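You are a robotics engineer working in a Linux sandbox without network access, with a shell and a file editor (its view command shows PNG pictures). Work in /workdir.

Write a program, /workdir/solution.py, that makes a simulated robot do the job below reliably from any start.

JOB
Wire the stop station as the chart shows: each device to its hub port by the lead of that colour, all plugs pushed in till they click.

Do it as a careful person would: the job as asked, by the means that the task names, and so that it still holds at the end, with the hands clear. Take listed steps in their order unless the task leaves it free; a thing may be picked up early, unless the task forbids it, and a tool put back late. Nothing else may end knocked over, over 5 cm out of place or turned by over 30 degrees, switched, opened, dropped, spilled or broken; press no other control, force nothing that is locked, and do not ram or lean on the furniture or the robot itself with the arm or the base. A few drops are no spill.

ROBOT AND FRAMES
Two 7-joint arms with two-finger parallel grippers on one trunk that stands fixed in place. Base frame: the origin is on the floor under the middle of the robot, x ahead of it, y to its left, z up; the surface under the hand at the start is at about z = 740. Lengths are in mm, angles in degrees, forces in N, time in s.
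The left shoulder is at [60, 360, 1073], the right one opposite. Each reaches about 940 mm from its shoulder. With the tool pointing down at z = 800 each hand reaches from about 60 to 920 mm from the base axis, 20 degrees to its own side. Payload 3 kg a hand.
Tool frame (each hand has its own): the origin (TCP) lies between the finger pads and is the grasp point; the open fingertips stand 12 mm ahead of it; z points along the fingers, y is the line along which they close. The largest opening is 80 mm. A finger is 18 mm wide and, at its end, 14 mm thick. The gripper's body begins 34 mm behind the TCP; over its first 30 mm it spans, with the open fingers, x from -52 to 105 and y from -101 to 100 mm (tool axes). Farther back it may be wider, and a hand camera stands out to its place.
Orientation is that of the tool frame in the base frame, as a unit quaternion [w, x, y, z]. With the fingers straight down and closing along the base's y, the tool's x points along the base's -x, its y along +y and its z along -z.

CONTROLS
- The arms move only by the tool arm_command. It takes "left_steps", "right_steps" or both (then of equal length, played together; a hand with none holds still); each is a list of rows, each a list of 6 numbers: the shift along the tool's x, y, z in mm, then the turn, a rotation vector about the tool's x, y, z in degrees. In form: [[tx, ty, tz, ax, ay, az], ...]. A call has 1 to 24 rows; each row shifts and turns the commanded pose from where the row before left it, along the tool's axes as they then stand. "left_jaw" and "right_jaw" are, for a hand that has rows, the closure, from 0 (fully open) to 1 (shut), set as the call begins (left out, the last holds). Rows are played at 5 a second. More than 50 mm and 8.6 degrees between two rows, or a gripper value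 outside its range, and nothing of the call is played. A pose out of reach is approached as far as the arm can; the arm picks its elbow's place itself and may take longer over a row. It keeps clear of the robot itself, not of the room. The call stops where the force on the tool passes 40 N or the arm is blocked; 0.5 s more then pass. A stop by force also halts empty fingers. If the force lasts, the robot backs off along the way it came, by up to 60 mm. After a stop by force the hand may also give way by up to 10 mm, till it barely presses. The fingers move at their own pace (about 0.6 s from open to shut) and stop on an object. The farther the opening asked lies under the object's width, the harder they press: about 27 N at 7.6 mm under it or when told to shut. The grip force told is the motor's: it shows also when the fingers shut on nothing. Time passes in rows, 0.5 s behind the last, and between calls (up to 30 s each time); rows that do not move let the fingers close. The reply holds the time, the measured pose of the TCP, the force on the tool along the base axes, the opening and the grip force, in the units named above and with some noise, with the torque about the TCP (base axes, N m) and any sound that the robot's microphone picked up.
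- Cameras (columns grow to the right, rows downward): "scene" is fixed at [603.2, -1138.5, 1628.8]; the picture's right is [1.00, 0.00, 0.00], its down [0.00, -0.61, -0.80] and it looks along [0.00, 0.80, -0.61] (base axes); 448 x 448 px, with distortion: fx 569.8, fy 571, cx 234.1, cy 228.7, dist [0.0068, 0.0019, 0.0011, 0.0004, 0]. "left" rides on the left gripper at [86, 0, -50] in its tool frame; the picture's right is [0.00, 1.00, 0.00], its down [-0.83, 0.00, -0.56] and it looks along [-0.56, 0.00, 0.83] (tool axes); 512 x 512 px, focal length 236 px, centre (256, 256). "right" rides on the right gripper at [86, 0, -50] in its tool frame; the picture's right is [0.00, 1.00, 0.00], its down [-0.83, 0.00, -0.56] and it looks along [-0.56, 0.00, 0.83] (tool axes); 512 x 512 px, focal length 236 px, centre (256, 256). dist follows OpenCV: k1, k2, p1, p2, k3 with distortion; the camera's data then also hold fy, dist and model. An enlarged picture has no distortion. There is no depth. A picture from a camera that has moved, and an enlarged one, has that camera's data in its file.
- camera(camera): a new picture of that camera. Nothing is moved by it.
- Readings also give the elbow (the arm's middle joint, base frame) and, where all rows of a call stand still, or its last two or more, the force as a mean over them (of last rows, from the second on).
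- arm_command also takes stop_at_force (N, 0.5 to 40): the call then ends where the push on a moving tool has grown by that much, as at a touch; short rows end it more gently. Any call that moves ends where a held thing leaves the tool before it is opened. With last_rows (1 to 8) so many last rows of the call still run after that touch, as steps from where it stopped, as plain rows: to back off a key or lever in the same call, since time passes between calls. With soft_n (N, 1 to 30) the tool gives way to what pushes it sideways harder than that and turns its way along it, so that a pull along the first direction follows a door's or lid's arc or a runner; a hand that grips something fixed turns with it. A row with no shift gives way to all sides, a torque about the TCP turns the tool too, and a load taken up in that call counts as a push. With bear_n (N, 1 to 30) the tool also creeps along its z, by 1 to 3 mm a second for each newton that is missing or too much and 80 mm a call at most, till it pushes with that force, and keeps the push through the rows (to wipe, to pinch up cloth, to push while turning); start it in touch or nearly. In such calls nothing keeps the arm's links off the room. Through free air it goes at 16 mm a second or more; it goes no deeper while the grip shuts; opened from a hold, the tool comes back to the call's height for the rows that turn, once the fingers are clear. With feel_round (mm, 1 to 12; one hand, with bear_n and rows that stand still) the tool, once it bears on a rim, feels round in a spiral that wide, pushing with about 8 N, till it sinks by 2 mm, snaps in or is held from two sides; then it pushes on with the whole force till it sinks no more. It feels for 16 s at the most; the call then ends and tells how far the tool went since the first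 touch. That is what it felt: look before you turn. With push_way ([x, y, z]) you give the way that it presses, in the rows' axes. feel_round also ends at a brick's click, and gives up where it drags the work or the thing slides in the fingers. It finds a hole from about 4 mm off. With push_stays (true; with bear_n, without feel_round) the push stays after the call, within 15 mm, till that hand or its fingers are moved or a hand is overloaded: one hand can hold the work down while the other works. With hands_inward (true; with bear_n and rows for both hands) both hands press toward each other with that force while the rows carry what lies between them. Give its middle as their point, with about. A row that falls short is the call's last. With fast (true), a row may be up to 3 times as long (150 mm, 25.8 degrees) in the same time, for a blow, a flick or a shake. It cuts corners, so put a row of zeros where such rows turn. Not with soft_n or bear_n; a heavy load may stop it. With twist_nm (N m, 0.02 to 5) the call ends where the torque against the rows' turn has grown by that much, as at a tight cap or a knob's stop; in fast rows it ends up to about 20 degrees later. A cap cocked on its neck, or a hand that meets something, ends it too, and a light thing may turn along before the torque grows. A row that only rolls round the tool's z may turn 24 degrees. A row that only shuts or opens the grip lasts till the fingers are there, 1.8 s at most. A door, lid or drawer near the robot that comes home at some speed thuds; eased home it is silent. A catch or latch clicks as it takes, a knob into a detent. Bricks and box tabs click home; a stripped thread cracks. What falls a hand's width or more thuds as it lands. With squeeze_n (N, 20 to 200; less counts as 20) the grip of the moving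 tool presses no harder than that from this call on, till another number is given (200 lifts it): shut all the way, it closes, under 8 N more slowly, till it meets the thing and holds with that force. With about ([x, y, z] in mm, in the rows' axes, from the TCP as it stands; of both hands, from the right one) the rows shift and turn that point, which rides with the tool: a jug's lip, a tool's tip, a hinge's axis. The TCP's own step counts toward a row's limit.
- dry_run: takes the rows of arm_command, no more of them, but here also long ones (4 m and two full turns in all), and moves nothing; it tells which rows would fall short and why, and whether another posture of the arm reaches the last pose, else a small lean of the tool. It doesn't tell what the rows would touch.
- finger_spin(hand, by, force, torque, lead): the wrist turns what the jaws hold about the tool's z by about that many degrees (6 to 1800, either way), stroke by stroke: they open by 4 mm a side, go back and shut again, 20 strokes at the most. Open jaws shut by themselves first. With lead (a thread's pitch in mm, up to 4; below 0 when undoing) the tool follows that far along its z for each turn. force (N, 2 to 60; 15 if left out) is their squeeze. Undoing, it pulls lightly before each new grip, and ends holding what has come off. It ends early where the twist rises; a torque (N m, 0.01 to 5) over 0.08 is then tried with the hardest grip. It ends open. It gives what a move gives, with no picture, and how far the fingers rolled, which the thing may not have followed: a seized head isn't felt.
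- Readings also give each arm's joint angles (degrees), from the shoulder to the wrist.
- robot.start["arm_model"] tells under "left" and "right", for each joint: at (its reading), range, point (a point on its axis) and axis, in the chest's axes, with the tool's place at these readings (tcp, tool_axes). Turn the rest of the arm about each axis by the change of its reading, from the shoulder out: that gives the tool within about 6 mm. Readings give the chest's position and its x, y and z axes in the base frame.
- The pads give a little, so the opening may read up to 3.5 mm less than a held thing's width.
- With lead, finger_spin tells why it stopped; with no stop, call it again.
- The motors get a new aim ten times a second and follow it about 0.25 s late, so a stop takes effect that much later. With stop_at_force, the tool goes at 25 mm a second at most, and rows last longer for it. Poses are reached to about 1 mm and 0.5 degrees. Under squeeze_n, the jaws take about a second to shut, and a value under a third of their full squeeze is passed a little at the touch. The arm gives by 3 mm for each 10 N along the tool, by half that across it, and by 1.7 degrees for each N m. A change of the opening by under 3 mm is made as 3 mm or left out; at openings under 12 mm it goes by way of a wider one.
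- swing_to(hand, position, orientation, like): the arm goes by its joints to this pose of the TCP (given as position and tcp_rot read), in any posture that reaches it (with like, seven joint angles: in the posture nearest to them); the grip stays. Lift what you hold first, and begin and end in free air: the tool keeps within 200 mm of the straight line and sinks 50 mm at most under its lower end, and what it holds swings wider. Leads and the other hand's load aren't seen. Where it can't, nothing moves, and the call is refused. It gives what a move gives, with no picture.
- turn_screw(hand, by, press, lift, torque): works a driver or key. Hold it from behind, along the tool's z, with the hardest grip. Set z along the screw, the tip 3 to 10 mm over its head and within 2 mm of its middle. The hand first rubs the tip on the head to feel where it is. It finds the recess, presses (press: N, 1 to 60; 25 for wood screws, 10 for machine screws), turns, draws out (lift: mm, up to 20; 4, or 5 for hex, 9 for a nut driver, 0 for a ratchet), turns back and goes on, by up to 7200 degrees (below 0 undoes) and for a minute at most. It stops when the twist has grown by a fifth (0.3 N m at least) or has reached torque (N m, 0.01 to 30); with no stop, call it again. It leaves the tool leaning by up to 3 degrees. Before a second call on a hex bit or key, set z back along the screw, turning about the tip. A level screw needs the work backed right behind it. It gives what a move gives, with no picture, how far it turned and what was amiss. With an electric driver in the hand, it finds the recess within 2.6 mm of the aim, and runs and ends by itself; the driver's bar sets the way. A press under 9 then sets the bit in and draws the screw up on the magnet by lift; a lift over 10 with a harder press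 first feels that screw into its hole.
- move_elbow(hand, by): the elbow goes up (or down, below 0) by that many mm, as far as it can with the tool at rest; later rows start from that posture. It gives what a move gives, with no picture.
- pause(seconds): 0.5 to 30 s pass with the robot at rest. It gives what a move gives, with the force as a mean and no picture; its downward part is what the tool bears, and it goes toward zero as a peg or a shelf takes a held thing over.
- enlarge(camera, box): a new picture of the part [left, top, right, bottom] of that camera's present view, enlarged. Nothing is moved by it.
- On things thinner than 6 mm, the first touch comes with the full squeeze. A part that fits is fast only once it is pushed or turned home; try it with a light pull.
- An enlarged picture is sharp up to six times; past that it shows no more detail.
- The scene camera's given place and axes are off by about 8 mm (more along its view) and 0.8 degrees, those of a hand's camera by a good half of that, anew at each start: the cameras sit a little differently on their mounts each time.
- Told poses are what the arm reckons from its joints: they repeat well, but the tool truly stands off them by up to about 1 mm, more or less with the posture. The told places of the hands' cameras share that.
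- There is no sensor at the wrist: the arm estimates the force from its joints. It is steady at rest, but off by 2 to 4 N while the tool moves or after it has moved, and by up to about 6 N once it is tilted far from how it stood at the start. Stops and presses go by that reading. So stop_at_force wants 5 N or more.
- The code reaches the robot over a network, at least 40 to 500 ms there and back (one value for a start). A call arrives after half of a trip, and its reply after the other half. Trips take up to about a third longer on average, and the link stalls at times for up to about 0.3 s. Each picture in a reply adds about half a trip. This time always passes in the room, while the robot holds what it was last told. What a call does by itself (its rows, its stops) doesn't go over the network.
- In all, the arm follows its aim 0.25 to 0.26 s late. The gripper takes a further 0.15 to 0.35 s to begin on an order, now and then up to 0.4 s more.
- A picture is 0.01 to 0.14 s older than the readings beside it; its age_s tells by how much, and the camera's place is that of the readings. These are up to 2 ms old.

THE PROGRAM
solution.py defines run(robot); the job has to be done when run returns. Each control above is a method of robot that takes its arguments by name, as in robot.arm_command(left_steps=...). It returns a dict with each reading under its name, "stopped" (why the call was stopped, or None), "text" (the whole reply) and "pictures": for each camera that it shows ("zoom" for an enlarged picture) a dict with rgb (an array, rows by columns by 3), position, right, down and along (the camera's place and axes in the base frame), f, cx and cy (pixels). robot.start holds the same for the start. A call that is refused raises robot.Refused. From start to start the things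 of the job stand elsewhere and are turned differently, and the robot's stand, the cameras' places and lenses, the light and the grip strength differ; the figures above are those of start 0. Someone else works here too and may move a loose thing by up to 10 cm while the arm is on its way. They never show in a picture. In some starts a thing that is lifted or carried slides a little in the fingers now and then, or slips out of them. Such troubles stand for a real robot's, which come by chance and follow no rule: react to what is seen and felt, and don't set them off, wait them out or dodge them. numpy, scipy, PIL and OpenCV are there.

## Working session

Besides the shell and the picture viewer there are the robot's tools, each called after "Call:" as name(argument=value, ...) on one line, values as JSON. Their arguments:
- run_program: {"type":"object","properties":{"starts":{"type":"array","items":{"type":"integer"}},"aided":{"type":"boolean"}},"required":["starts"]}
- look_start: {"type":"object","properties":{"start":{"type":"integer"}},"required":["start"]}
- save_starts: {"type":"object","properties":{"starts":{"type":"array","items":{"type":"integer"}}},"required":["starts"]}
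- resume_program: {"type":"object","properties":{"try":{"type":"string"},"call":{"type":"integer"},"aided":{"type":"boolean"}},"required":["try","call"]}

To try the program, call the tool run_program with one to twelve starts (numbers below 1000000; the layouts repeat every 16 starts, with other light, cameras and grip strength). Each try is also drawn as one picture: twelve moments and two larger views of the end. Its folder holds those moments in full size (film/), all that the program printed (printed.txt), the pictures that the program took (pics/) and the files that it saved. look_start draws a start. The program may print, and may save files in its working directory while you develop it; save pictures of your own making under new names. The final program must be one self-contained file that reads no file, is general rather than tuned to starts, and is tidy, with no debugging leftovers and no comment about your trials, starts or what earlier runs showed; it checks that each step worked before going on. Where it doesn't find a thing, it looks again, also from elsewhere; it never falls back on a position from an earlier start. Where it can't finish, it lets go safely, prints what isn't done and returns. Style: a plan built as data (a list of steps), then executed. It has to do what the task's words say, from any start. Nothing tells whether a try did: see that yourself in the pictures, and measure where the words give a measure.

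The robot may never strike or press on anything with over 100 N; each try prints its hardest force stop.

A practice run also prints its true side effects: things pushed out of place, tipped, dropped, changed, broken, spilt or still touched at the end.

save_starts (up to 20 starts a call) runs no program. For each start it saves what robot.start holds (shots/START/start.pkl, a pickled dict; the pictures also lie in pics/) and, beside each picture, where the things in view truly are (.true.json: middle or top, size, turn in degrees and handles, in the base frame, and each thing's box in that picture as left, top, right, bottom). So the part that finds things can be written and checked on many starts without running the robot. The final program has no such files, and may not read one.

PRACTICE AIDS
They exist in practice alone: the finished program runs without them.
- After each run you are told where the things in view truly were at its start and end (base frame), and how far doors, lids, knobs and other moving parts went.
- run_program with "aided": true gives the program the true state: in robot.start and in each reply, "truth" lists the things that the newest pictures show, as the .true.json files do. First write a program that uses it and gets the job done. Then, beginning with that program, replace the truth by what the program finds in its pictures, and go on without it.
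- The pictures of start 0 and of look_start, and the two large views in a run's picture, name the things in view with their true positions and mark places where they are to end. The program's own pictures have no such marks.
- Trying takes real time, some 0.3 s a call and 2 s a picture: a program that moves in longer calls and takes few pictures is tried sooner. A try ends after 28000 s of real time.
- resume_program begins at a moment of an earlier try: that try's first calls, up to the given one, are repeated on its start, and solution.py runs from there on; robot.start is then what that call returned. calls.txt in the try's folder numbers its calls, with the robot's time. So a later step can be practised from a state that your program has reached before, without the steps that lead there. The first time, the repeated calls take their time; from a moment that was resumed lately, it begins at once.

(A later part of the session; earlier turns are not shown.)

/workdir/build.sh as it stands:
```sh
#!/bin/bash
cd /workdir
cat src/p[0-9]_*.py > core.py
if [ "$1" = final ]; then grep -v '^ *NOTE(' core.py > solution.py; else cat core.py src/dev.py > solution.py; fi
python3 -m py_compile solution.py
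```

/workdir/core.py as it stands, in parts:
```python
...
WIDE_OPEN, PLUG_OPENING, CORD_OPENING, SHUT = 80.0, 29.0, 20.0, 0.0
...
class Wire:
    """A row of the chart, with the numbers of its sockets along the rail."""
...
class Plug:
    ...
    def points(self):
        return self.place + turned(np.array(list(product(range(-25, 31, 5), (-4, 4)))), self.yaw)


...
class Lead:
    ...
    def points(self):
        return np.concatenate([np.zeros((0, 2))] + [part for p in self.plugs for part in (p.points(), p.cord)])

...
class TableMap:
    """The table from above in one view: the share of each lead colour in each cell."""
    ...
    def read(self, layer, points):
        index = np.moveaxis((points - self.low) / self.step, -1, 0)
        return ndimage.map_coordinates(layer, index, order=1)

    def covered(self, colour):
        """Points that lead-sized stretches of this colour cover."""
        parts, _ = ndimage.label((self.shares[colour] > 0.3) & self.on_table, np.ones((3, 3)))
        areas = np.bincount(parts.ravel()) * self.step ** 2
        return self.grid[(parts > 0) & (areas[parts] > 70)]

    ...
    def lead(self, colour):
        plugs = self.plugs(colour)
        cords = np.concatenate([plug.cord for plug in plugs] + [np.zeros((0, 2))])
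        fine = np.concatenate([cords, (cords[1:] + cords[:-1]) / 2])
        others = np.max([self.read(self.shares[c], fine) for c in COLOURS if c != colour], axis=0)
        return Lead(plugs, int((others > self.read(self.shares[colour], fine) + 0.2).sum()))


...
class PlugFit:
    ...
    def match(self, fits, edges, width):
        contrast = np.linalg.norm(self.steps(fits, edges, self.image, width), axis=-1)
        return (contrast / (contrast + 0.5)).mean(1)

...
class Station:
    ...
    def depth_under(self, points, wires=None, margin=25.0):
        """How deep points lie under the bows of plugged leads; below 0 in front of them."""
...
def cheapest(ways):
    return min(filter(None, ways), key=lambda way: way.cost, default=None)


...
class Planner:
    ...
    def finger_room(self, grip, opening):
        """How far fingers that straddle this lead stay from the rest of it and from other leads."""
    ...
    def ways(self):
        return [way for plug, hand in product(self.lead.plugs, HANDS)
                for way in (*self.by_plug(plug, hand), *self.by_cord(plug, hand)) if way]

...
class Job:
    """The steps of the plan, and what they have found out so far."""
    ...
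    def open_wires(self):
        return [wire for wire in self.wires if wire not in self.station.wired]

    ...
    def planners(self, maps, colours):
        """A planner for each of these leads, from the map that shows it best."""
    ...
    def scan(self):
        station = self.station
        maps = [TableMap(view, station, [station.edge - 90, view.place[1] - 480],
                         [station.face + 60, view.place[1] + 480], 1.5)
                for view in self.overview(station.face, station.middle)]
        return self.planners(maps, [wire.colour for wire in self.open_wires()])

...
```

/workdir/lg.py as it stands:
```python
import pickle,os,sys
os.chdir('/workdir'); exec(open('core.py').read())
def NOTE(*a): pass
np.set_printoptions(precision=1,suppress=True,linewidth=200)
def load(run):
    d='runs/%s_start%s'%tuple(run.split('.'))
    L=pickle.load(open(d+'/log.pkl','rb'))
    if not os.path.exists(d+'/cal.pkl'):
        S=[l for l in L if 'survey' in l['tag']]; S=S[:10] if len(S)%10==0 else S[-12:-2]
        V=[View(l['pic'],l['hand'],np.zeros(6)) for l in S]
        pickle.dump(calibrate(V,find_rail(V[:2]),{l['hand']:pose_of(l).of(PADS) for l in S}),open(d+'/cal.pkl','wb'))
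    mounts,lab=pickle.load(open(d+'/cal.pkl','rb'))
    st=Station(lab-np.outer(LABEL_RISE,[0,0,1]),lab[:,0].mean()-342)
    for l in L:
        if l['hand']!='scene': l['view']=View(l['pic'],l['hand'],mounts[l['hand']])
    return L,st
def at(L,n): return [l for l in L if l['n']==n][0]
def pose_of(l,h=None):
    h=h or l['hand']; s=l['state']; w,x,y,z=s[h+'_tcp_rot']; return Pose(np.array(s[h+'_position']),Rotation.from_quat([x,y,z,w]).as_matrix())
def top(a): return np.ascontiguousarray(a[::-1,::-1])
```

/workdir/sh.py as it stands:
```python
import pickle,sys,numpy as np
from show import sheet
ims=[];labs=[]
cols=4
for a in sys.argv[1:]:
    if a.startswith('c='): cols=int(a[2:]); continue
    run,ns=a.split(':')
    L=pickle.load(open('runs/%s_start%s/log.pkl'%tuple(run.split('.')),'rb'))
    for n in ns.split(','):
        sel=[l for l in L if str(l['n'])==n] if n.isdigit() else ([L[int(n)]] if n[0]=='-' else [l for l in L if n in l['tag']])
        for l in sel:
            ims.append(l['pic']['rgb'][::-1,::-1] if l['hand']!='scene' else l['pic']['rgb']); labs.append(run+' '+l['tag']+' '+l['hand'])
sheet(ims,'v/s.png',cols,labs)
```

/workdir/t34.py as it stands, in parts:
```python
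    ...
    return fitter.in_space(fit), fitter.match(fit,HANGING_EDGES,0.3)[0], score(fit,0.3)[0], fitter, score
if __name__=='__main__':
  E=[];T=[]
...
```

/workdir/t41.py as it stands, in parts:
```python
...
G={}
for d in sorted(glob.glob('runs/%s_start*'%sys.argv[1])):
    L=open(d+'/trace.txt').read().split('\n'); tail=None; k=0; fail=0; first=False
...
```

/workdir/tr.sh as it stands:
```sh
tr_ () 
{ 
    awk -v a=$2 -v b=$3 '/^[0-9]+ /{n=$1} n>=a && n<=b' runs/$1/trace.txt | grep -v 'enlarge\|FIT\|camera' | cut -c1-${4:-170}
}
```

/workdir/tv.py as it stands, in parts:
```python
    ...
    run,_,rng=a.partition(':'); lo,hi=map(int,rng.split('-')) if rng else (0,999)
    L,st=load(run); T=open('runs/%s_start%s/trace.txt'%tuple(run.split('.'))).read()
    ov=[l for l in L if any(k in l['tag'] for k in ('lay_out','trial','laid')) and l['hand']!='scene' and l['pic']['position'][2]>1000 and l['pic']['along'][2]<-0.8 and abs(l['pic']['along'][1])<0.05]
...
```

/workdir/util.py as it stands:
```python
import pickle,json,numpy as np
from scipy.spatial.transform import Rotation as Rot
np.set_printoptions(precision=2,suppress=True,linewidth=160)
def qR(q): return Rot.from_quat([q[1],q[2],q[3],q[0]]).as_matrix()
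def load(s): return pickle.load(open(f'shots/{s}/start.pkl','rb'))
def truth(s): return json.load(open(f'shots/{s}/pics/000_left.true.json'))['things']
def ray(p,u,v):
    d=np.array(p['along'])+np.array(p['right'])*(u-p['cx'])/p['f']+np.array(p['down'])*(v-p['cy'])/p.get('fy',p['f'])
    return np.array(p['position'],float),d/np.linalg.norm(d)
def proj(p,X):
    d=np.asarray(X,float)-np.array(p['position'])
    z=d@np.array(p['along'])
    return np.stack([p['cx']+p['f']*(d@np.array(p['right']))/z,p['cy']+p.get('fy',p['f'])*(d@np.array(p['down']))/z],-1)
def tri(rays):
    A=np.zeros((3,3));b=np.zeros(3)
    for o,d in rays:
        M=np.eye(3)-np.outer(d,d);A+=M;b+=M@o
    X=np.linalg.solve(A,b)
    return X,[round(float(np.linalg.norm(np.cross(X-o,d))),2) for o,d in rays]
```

```bash
cd /workdir && python3 sm.py 037; . ./tr.sh; for s in 66 78; do grep SHOWS runs/037_start$s/trace.txt | awk '{print $3,$4,$5,$6}' | tail -32 | tr '\n' ';'; echo; done; grep -n -B12 'no lead lies' runs/037_start66/trace.txt | cut -c1-150; tail -14 runs/037_start66/trace.txt | cut -c1-120
```

```text
start66 (2) Not done: plugging in the leads. The white lead is not in. 
    30:yellow-Tl(0.1) * * 83:red-Tl(1.3) * * 137:blue-Cr(50) * * 216:green-Tl(0.1) * * 
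    !279 choose_lead no lead lies where it can be taken 
    282:white-Cl(120) 
    !315 catch_plug forced 
    
    !324 catch_plug forced 
    
    !333 catch_plug forced 
    346:white-Tr(0.5) 
    !360 catch_plug forced 
    
    !369 catch_plug forced 
   
start78 (14) Not done: plugging in the leads. The yellow lead is not in. 
    30:blue-Tl(0.1) * * 84:white-Tl(0.1) * * 139:green-Tl(0.1) * * 196:red-Tr(0.6) * * 259:yellow-Tr(0.1) [left 265] 
    !267 hoist stopped in row 9 (right hand): the held thing left the tool; the commanded pose is now the measured one 
    [left 267] 273:yellow-Tr(0.4) 
    !286 catch_plug forced 
    
    !295 catch_plug forced 
    
    !304 catch_plug forced 
    318:yellow-Tr(2.4) 
    !331 catch_plug forced 
    
    !340 catch_plug forced 
   
left blue -105.0 False;right blue -105.0 True;left yellow 375.0 True;left yellow 175.0 True;left red 215.0 True;left red -30.0 True;left blue 135.0 True;left blue -105.0 True;left yellow 375.0 True;right yellow 375.0 False;left yellow 175.0 True;right yellow 175.0 True;left red 215.0 True;right red 215.0 True;left red -30.0 False;right red -30.0 True;left blue 135.0 True;right blue 135.0 True;left blue -105.0 False;right blue -105.0 True;left green 300.0 True;right green 300.0 False;left green 95.0 True;right green 95.0 True;left yellow 375.0 True;left yellow 175.0 True;left red 215.0 True;left red -30.0 True;left blue 135.0 True;left blue -105.0 True;left green 300.0 True;left green 95.0 True;
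left blue -305.0 True;left white -146.0 True;left white -380.0 False;right white -380.0 True;left green 99.0 True;left green -106.0 True;left blue -66.0 True;right blue -66.0 True;left blue -305.0 False;right blue -305.0 True;left white -146.0 True;right white -146.0 True;left white -380.0 False;right white -380.0 True;left green 99.0 True;right green 99.0 False;left green -106.0 True;right green -106.0 True;left red 14.0 True;right red 14.0 True;left red -230.0 False;right red -230.0 True;left blue -66.0 True;left blue -305.0 False;right blue -305.0 True;left white -146.0 True;left white -380.0 False;right white -380.0 True;left green 99.0 True;left green -106.0 True;left red 14.0 True;left red -230.0 True;
520-  #  SHOWS left green 300.0 True
521-  #  SHOWS left green 95.0 True
522-  # choose_lead
523-273 t 630.5 l [505.1, 337.1, 1039.7] F [-0.3, 1.1, -0.9] w 80.0   
524-273 t 630.5 r [504.5, -102.8, 1039.9] F [0.0, -1.4, 0.1] w 79.6   
525-274 camera left
526-275 camera right
527-276 t 633.2 l [504.8, 337.0, 1039.3] F [-2.0, -0.1, 0.1] w 80.0   
528-277 t 634.6 r [505.0, -102.4, 1039.6] F [0.0, -2.3, 0.8] w 79.6   
529-  #  white 9.0 None
530-278 camera left
531-279 camera right
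532:  # TROUBLE choose_lead no lead lies where it can be taken 
371 t 885.9 l [616.4, 150.2, 908.3] F [-3.6, 0.3, 1.3] w 80.0   
372 t 890.4 l [484.9, 487.0, 999.9] F [-1.2, -1.0, 0.2] w 80.0   
  # pull_out
  # start_afresh
  # clear_hands
  # lay_down
373 t 894.8 r [596.0, -0.5, 1249.2] F [-1.6, -2.1, -0.5] w 14.0  held [12.  -0.5 -9.2] tilt 90  
374 t 900.5 r [576.0, -137.3, 1026.8] F [-1.2, -0.2, 2.3] w 14.0  held [11.  -0.7 -8.8] tilt 90  
375 t 906.2 r [559.0, -254.4, 784.7] F [0.3, -2.0, 2.4] w 14.0  held [11.  -0.6 -8.7] tilt 90  
376 t 907.2 r [558.6, -254.1, 778.4] F [0.0, -1.9, 3.1] w 14.0  held [11.4 -0.9 -9.4] tilt 90  
377 t 908.6 r [558.6, -254.2, 778.5] F [-0.1, -1.9, 2.9] w 25.7   
378 t 910.2 r [535.1, -254.1, 844.2] F [-1.2, -2.3, 0.5] w 25.7   
  # clear_hands
379 t 911.8 r [534.4, -254.3, 939.1] F [-0.7, -2.0, -0.2] w 25.7   
```

View /workdir/runs/037_start66/film.png

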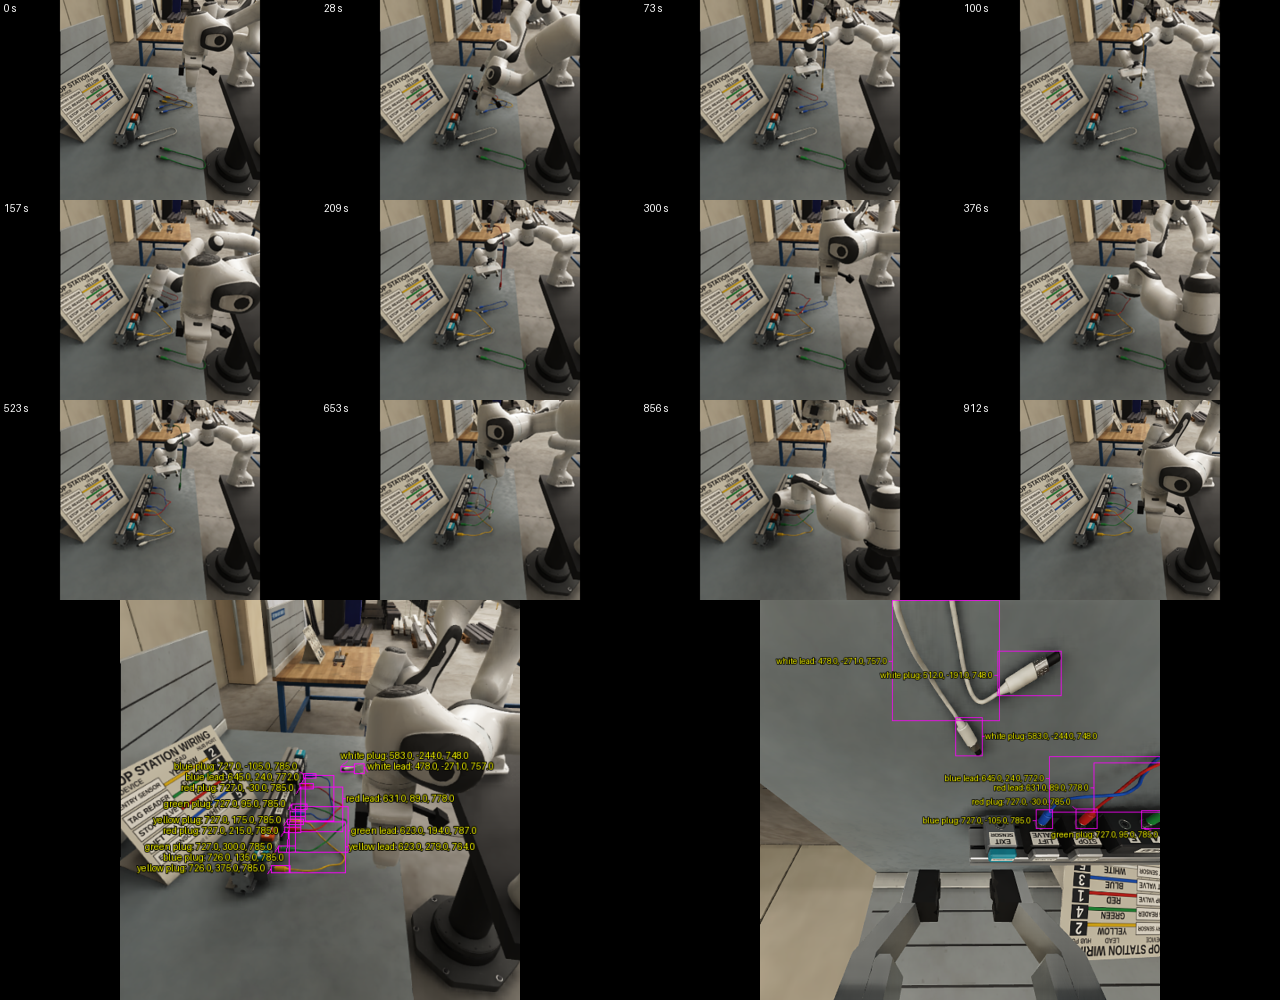

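```bash
cd /workdir && . ./tr.sh; tr_ 037_start66 30 30 | grep '#'; tr_ 037_start66 276 292; python3 sh.py c=3 037.66:274,280,284; cat t7.py | head -40
```

```text
  #  yellow -0.2 take left 0.1 tail 0 at [630.  16.] -13 plug(639,14,-13 deg,0.97)
  #  green 1.9 take left 0.1 tail 0 at [573. 426.] -11 plug(581,424,-11 deg,0.95)
  #  red 8.4 take left 1.3 tail 0 at [ 684. -153.] -28 plug(692,-157,-35 deg,0.96)
  #  blue 13.0 take right 0.0 tail 0 at [645.  77.] 35 plug(652,82,35 deg,0.96)
  #  white 3.9 take left 1.2 tail 0 at [688. 399.] 25 plug(696,403,32 deg,0.96)
  #  WAY yellow take left 0.1 tail 0 at [630.  16.] -13 plug(639,14,-13 deg,0.97) 
  # take_lead
276 t 633.2 l [504.8, 337.0, 1039.3] F [-2.0, -0.1, 0.1] w 80.0   
277 t 634.6 r [505.0, -102.4, 1039.6] F [0.0, -2.3, 0.8] w 79.6   
  #  white 9.0 None
  # TROUBLE choose_lead no lead lies where it can be taken 
  # keep_one_hold
  # pull_out
  # start_afresh
  # clear_hands
  # choose_lead
280 t 637.6 l [544.6, 277.9, 1019.7] F [-3.0, 1.2, 0.5] w 80.0   
280 t 637.6 r [544.5, -162.3, 1020.2] F [-1.6, -1.2, 0.2] w 79.6   
  #  white 9.0 cord left 7.5 tail 120 at [606. 277.] 35 plug(726,367,35 deg,0.77)
  #  WAY white cord left 7.5 tail 120 at [606. 277.] 35 plug(726,367,35 deg,0.77) 
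      white ['plug(706,404,34 deg,0.94)4', 'plug(726,367,35 deg,0.77)44'] buried 3
  # take_lead
283 t 642.0 l [606.5, 275.5, 838.5] F [-3.2, -0.4, -0.4] w 20.3   
283 t 642.0 r [483.5, -420.0, 999.7] F [-1.1, -1.4, -0.2] w 79.6   
285 t 644.4 l [605.6, 278.3, 771.0] F [-1.5, -0.3, -0.9] w 20.3   
286 t 646.8 l [605.8, 278.8, 752.5] F [-1.7, -0.8, -0.5] w 20.3   
287 t 648.3 l [605.7, 278.5, 752.4] F [-1.0, -0.9, -0.4] w 3.5   
  # hoist
288 t 653.2 l [592.6, 279.9, 1081.3] F [0.1, -0.8, -1.1] w 3.5   
289 t 658.9 l [575.2, 0.1, 1131.2] F [-1.6, -0.5, -0.4] w 3.5   
  # catch_plug
290 t 662.9 r [599.5, -119.5, 883.0] F [-1.0, -0.9, 0.3] w 79.6   
292 t 672.2 r [583.3, -94.0, 883.7] F [0.4, -1.1, -0.9] w 79.6   
import pickle,time,sys,os
os.chdir('/workdir'); exec(open('core.py').read()); os.chdir('v'); exec(open('../src/dev.py').read()); os.chdir('..')
_OUT=sys.stdout
from util import truth,load
D=pickle.load(open('cal.pkl','rb'))
class R: pass
def NOTE(*a):
    if a[1]!='WAY': print('   ',*[_fmt(x) for x in a])
for s in map(int,sys.argv[1:]):
    L={l['tag']:l for l in pickle.load(open(f'runs/011_start{s}/log.pkl','rb'))}
    V={t:View(l['pic'],l['hand'],D[s][0][l['hand']]) for t,l in L.items()}
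    r=R(); r.start=load(s); job=Job(r); lab=D[s][1]
    job.station=Station(lab-np.outer(LABEL_RISE,[0,0,1]),lab[:,0].mean()-345)
    job.wires=[Wire("yellow", 0, 3), Wire("green", 1, 5), Wire("red", 7, 2), Wire("blue", 8, 4), Wire("white", 9, 6)]
    job.overview=lambda *a:[V['ol'],V['or']]
    t=time.time(); job.choose_lead(); print(s,'->',job.wire.colour,'time %.1f'%(time.time()-t))
```

View /workdir/v/s.png

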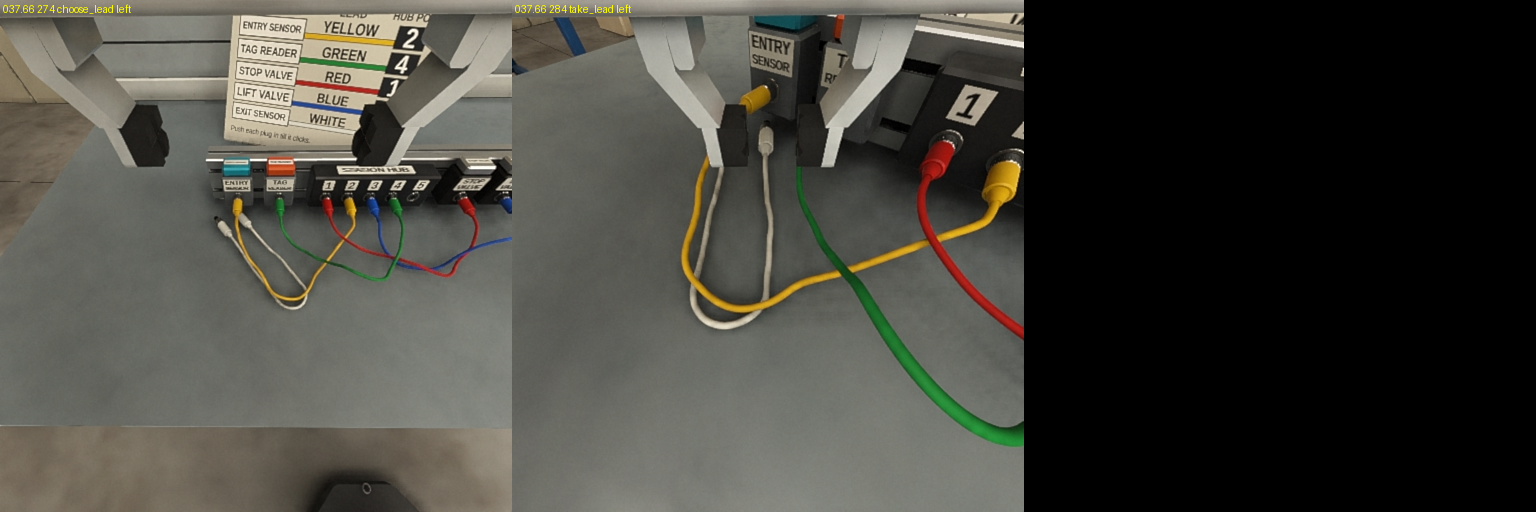

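```bash
cd /workdir && ./build.sh && cat > t44.py <<'E'
exec(open('lg.py').read())
import glob,re
from util import load as loadstart
class R: pass
W=[Wire("yellow", 0, 3), Wire("green", 1, 5), Wire("red", 7, 2), Wire("blue", 8, 4), Wire("white", 9, 6)]
def scans(run):
    L,st=load(run); C=[l for l in L if 'choose' in l['tag']]
    tr=open('runs/%s_start%s/trace.txt'%tuple(run.split('.'))).read().split('\n')
    done={}; n=0; col=None; wired=[]
    for i,l in enumerate(tr):
        m=re.match(r'(\d+) ',l)
        if m: n=int(m.group(1)); done[n]=list(wired)
        if l.startswith('  #  WAY'): col=l.split()[2]
        if l.startswith('  # inspect') and col not in wired: wired.append(col)
    for a,b in zip(C,C[1:]):
        if b['n']==a['n']+1 and a['hand']=='left' and 'camera' in [x for x in tr if x.startswith('%d '%a['n'])][0]:
            nxt=[x for x in tr[[i for i,x in enumerate(tr) if x.startswith('%d '%b['n'])][0]+1:][:1]]
            if nxt and 'TROUBLE' in nxt[0]: continue
            yield a['n'],st,[a['view'],b['view']],done[a['n']]
def mk(st,views,wired):
    r=R(); r.start=loadstart(0); job=Job(r); job.station=Station(st.sockets,st.edge,[w for w in W if w.colour in wired]); job.wires=W
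    job.overview=lambda *a:views; return job
if __name__=='__main__':
  for d in sorted(sum([glob.glob('runs/%s_start*'%a) for a in sys.argv[1:]],[])):
    run=d[5:].replace('_start','.')
    for n,st,views,wired in scans(run):
        if len(wired)<3: continue
        job=mk(st,views,wired); station=job.station
        maps=[TableMap(v,station,[station.edge-90,v.place[1]-480],[station.face+60,v.place[1]+480],1.5) for v in views]
        cols=[w.colour for w in job.open_wires()]; res={c:[] for c in cols}
        for near in (0,1):
            if near:
                mid=np.mean([v.place[1] for v in views])
                for m,s in zip(maps,(1,-1)): m.on_table=m.on_table&(s*(m.grid[...,1]-mid)>-1) if 0 else m.on_table; m.covered=(lambda m,s:lambda c:(lambda p:p[s*(p[:,1]-mid)>-60])(TableMap.covered(m,c)))(m,s)
            P=job.planners(maps,cols)
            for op in (20,14):
                CORD_OPENING=op
                for c in cols:
                    ws=[w for w in P[c].ways()]
                    f=[P[c].finger_room(w.grip,op if w.tail else PLUG_OPENING) for w in ws]
                    res[c].append('%4.1f/%2d'%(min(max(f+[-1]),30),sum(x>3 for x in f)))
        for c in cols:
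            if float(res[c][0].split('/')[0])<14: print(run,n,len(wired),c,*res[c],flush=True)
E
export OMP_NUM_THREADS=1 OPENBLAS_NUM_THREADS=1; (timeout 560 python3 t44.py 033 037 036 > o1.txt 2>&1 & timeout 560 python3 t44.py 034 035 > o2.txt 2>&1; wait); cat o1.txt o2.txt
```

```text
033.50 206 3 white  6.9/ 8  8.4/15  6.9/ 8  8.4/15
033.50 252 4 white  7.4/11  6.3/12  7.4/11  6.3/12
037.66 274 4 white -1.0/ 0 -1.0/ 0  6.7/ 2  8.1/ 2
037.66 281 4 white  7.0/ 2  8.2/ 2  7.0/ 2  8.2/ 2
034.66 234 3 white  7.4/13 10.3/12  7.4/13 10.3/12
034.66 302 4 white  4.8/ 4  2.7/ 0  7.7/10 10.6/ 8
034.66 316 4 white  3.2/ 2  3.9/ 4  3.2/ 2  3.9/ 4
034.66 329 4 white  3.6/ 3  4.3/ 2  5.0/ 5  7.8/ 8
034.66 335 4 white  3.1/ 1  3.0/ 2  3.1/ 1  4.9/ 4
034.66 340 4 white  3.6/ 4  1.8/ 0  3.6/ 4  1.8/ 0
034.66 345 4 white  4.0/ 3  1.4/ 0  4.5/ 5  7.3/ 6
034.66 351 4 white  3.4/ 1  3.1/ 2  3.4/ 1  5.3/ 6
034.66 356 4 white  2.5/ 0  2.3/ 0  2.5/ 0  2.3/ 0
034.66 361 4 white  4.3/ 2  2.5/ 0  4.3/ 4  7.0/ 6
034.66 367 4 white  3.8/ 1  2.0/ 0  3.8/ 1  4.3/ 4
035.61 644 3 green  7.8/ 2  7.8/ 2  7.8/ 2  7.8/ 2
035.61 657 3 green  7.4/ 2  7.4/ 2 10.0/ 2 10.0/ 2
```

```bash
cd /workdir && cat > t45.py <<'E'
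exec(open('t44.py').read().split("if __name__")[0])
from itertools import permutations
runs=['033.%d'%s for s in (48,49,50,51,52,53,54,55)]+['034.56','033.57','034.58','033.59','033.60','034.61','033.62','034.63']
if not os.path.exists('first.pkl'):
    out={}
    for run in runs:
        n,st,views,wired=next(scans(run)); job=mk(st,views,wired); P=job.scan()
        out[run]=(st.sockets,st.edge,{c:(p.lead.points(),p.lead.buried,getattr(cheapest(p.ways()),'cost',99)) for c,p in P.items()})
    pickle.dump(out,open('first.pkl','wb'))
for run,(sk,edge,D) in pickle.load(open('first.pkl','rb')).items():
    st=Station(sk,edge)
    def cov(w,before): return np.clip(st.depth_under(D[w.colour][0],before)/30,0,1).mean()
    f=lambda c:c**3
    old={w.colour:3*min(D[w.colour][1],4)+D[w.colour][2]+8*sum(cov(o,[w])-cov(w,[o]) for o in W) for w in W}
    best={w.colour:min(((sum(f(cov(o,[w,*p[:i]])) for i,o in enumerate(p)),p) for p in permutations([o for o in W if o is not w])),key=lambda x:x[0]) for w in W}
    new={c:3*min(D[c][1],4)+D[c][2]+float(sys.argv[1])*best[c][0] for c in best}
    c=min(new,key=new.get); w=[x for x in W if x.colour==c][0]; p=best[c][1]
    print(run,int(run[4:])%16,'old',min(old,key=old.get)[0],'new',c[0],' '.join('%s%.2f'%(o.colour[0],cov(o,[w,*p[:i]])) for i,o in enumerate(p)),'|',' '.join('%s:%.2f/b%d/%.0f'%(k[0],best[k][0],D[k][1],D[k][2]) for k in best))
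E
python3 t45.py 15; python3 sm.py 033 | grep -v '^start' | cut -c1-150 | grep ':' | grep -v '!'
```

```text
033.48 0 old w new b y0.25 w0.64 g0.00 r0.00 | y:0.13/b0/3 g:0.53/b0/0 r:0.40/b0/1 b:0.28/b0/0 w:0.27/b0/0
033.49 1 old b new b r0.02 w0.00 y0.11 g0.00 | y:0.23/b0/0 g:0.07/b0/0 r:0.04/b0/0 b:0.00/b0/0 w:0.07/b0/1
033.50 2 old y new g b0.23 r0.39 w0.02 y0.45 | y:0.30/b0/0 g:0.17/b0/0 r:0.20/b5/1 b:0.15/b12/0 w:0.62/b0/1
033.51 3 old b new b r0.16 w0.17 y0.60 g0.00 | y:0.40/b0/0 g:0.61/b0/0 r:0.48/b0/3 b:0.23/b0/0 w:0.30/b0/0
033.52 4 old b new b r0.00 w0.00 y0.31 g0.00 | y:0.08/b0/0 g:0.06/b6/0 r:0.32/b0/0 b:0.03/b0/0 w:0.04/b0/1
033.53 5 old b new b r0.00 w0.00 y0.26 g0.00 | y:0.09/b0/0 g:0.04/b0/0 r:0.04/b0/0 b:0.02/b0/0 w:0.06/b0/0
033.54 6 old b new w y0.27 b0.17 g0.00 r0.08 | y:0.24/b0/0 g:0.22/b0/1 r:0.33/b0/1 b:0.02/b0/0 w:0.03/b0/0
033.55 7 old b new b r0.00 w0.00 y0.37 g0.00 | y:0.39/b0/0 g:0.40/b3/0 r:0.12/b0/0 b:0.05/b0/0 w:0.05/b2/0
034.56 8 old b new b r0.20 w0.00 y0.13 g0.00 | y:0.09/b0/0 g:0.12/b0/0 r:0.02/b0/1 b:0.01/b0/0 w:0.19/b0/0
033.57 9 old y new y b0.10 r0.00 w0.45 g0.00 | y:0.09/b0/0 g:0.15/b0/0 r:0.12/b0/0 b:0.22/b0/0 w:0.23/b0/0
034.58 10 old b new r b0.28 w0.00 y0.00 g0.00 | y:0.11/b0/0 g:0.27/b0/0 r:0.02/b0/1 b:0.00/b6/0 w:0.00/b0/2
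033.59 11 old b new b r0.11 w0.00 y0.22 g0.00 | y:0.15/b0/0 g:0.25/b0/1 r:0.05/b0/1 b:0.01/b0/0 w:0.11/b0/0
033.60 12 old y new w y0.38 b0.08 g0.00 r0.23 | y:0.17/b0/0 g:0.18/b0/0 r:0.42/b0/0 b:0.10/b6/1 w:0.07/b0/0
034.61 13 old r new r b0.18 g0.00 w0.00 y0.00 | y:0.55/b0/0 g:0.22/b0/0 r:0.01/b0/1 b:0.10/b9/1 w:0.26/b2/1
033.62 14 old b new b g0.00 r0.00 w0.00 y0.18 | y:0.03/b0/0 g:0.10/b0/0 r:0.01/b0/1 b:0.01/b0/0 w:0.01/b0/0
034.63 15 old b new b r0.00 w0.00 y0.09 g0.00 | y:0.12/b0/0 g:0.03/b0/3 r:0.05/b0/1 b:0.00/b0/0 w:0.02/b0/3
    30:white-Tr(0.4) * * 76:blue-Tr(0.0) * * 131:green-Tl(0.0) * * 179:red-Tr(1.2) * * 225:yellow-Cr(90) * *
    30:blue-Tr(0.1) * * 80:red-Tr(1.3) * * 126:white-Tl(2.7) * * 180:yellow-Tr(0.0) * * 225:green-Tl(0.9) * *
    30:yellow-Tl(0.1) * * 74:red-Tl(1.4) * * 120:blue-Cr(50) [left 164] [left 164] 
    [left 166] * * 208:green-Tl(0.1) * * 254:white-Cl(140) [thud 282] 
    30:blue-Tr(0.1) * * 81:white-Tl(0.9) * * 138:green-Tl(0.0) * * 188:yellow-Cr(100) * * 258:red-Cr(60) * *
    30:blue-Tl(0.1) [left 51] [left 51] 
    [left 53] * * 104:white-Tl(0.0) * * 150:green-Tl(0.1) * * 202:red-Tr(0.5) * * 252:yellow-Cr(30) * *
    30:blue-Tl(0.0) * * 79:white-Tl(0.1) * * 125:green-Tl(0.0) * * 178:yellow-Tl(0.7) * * 229:red-Cr(40) * *
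    30:blue-Tl(0.4) * * 75:white-Cl(40) * * 138:green-Tl(0.7) * * 184:yellow-Cr(30) * * 251:red-Cr(60) * *
    30:blue-Tl(0.0) * * 79:red-Tr(0.0) * * 126:white-Cl(50) * * 197:green-Tl(0.2) * * 243:yellow-Cr(30) * *
    30:yellow-Tr(0.0) * * 76:blue-Tr(0.1) * * 120:red-Tr(0.1) * * 167:green-Tl(0.1) * * 216:white-Cl(50) * *
    30:blue-Tl(0.1) * * 76:red-Cr(30) * * 150:white-Tl(0.1) * * 197:green-Cl(50) * * 271:yellow-Cl(60) * *
    30:yellow-Tl(0.1) * * 80:blue-Cr(30) * * 161:red-Tr(1.0) * * 208:green-Tl(0.1) * * 259:white-Cl(60) 
    30:blue-Tl(0.1) * * 76:white-Tl(0.1) * * 123:green-Tl(0.1) * * 170:red-Tr(0.6) * * 237:yellow-Cr(30) * *
```

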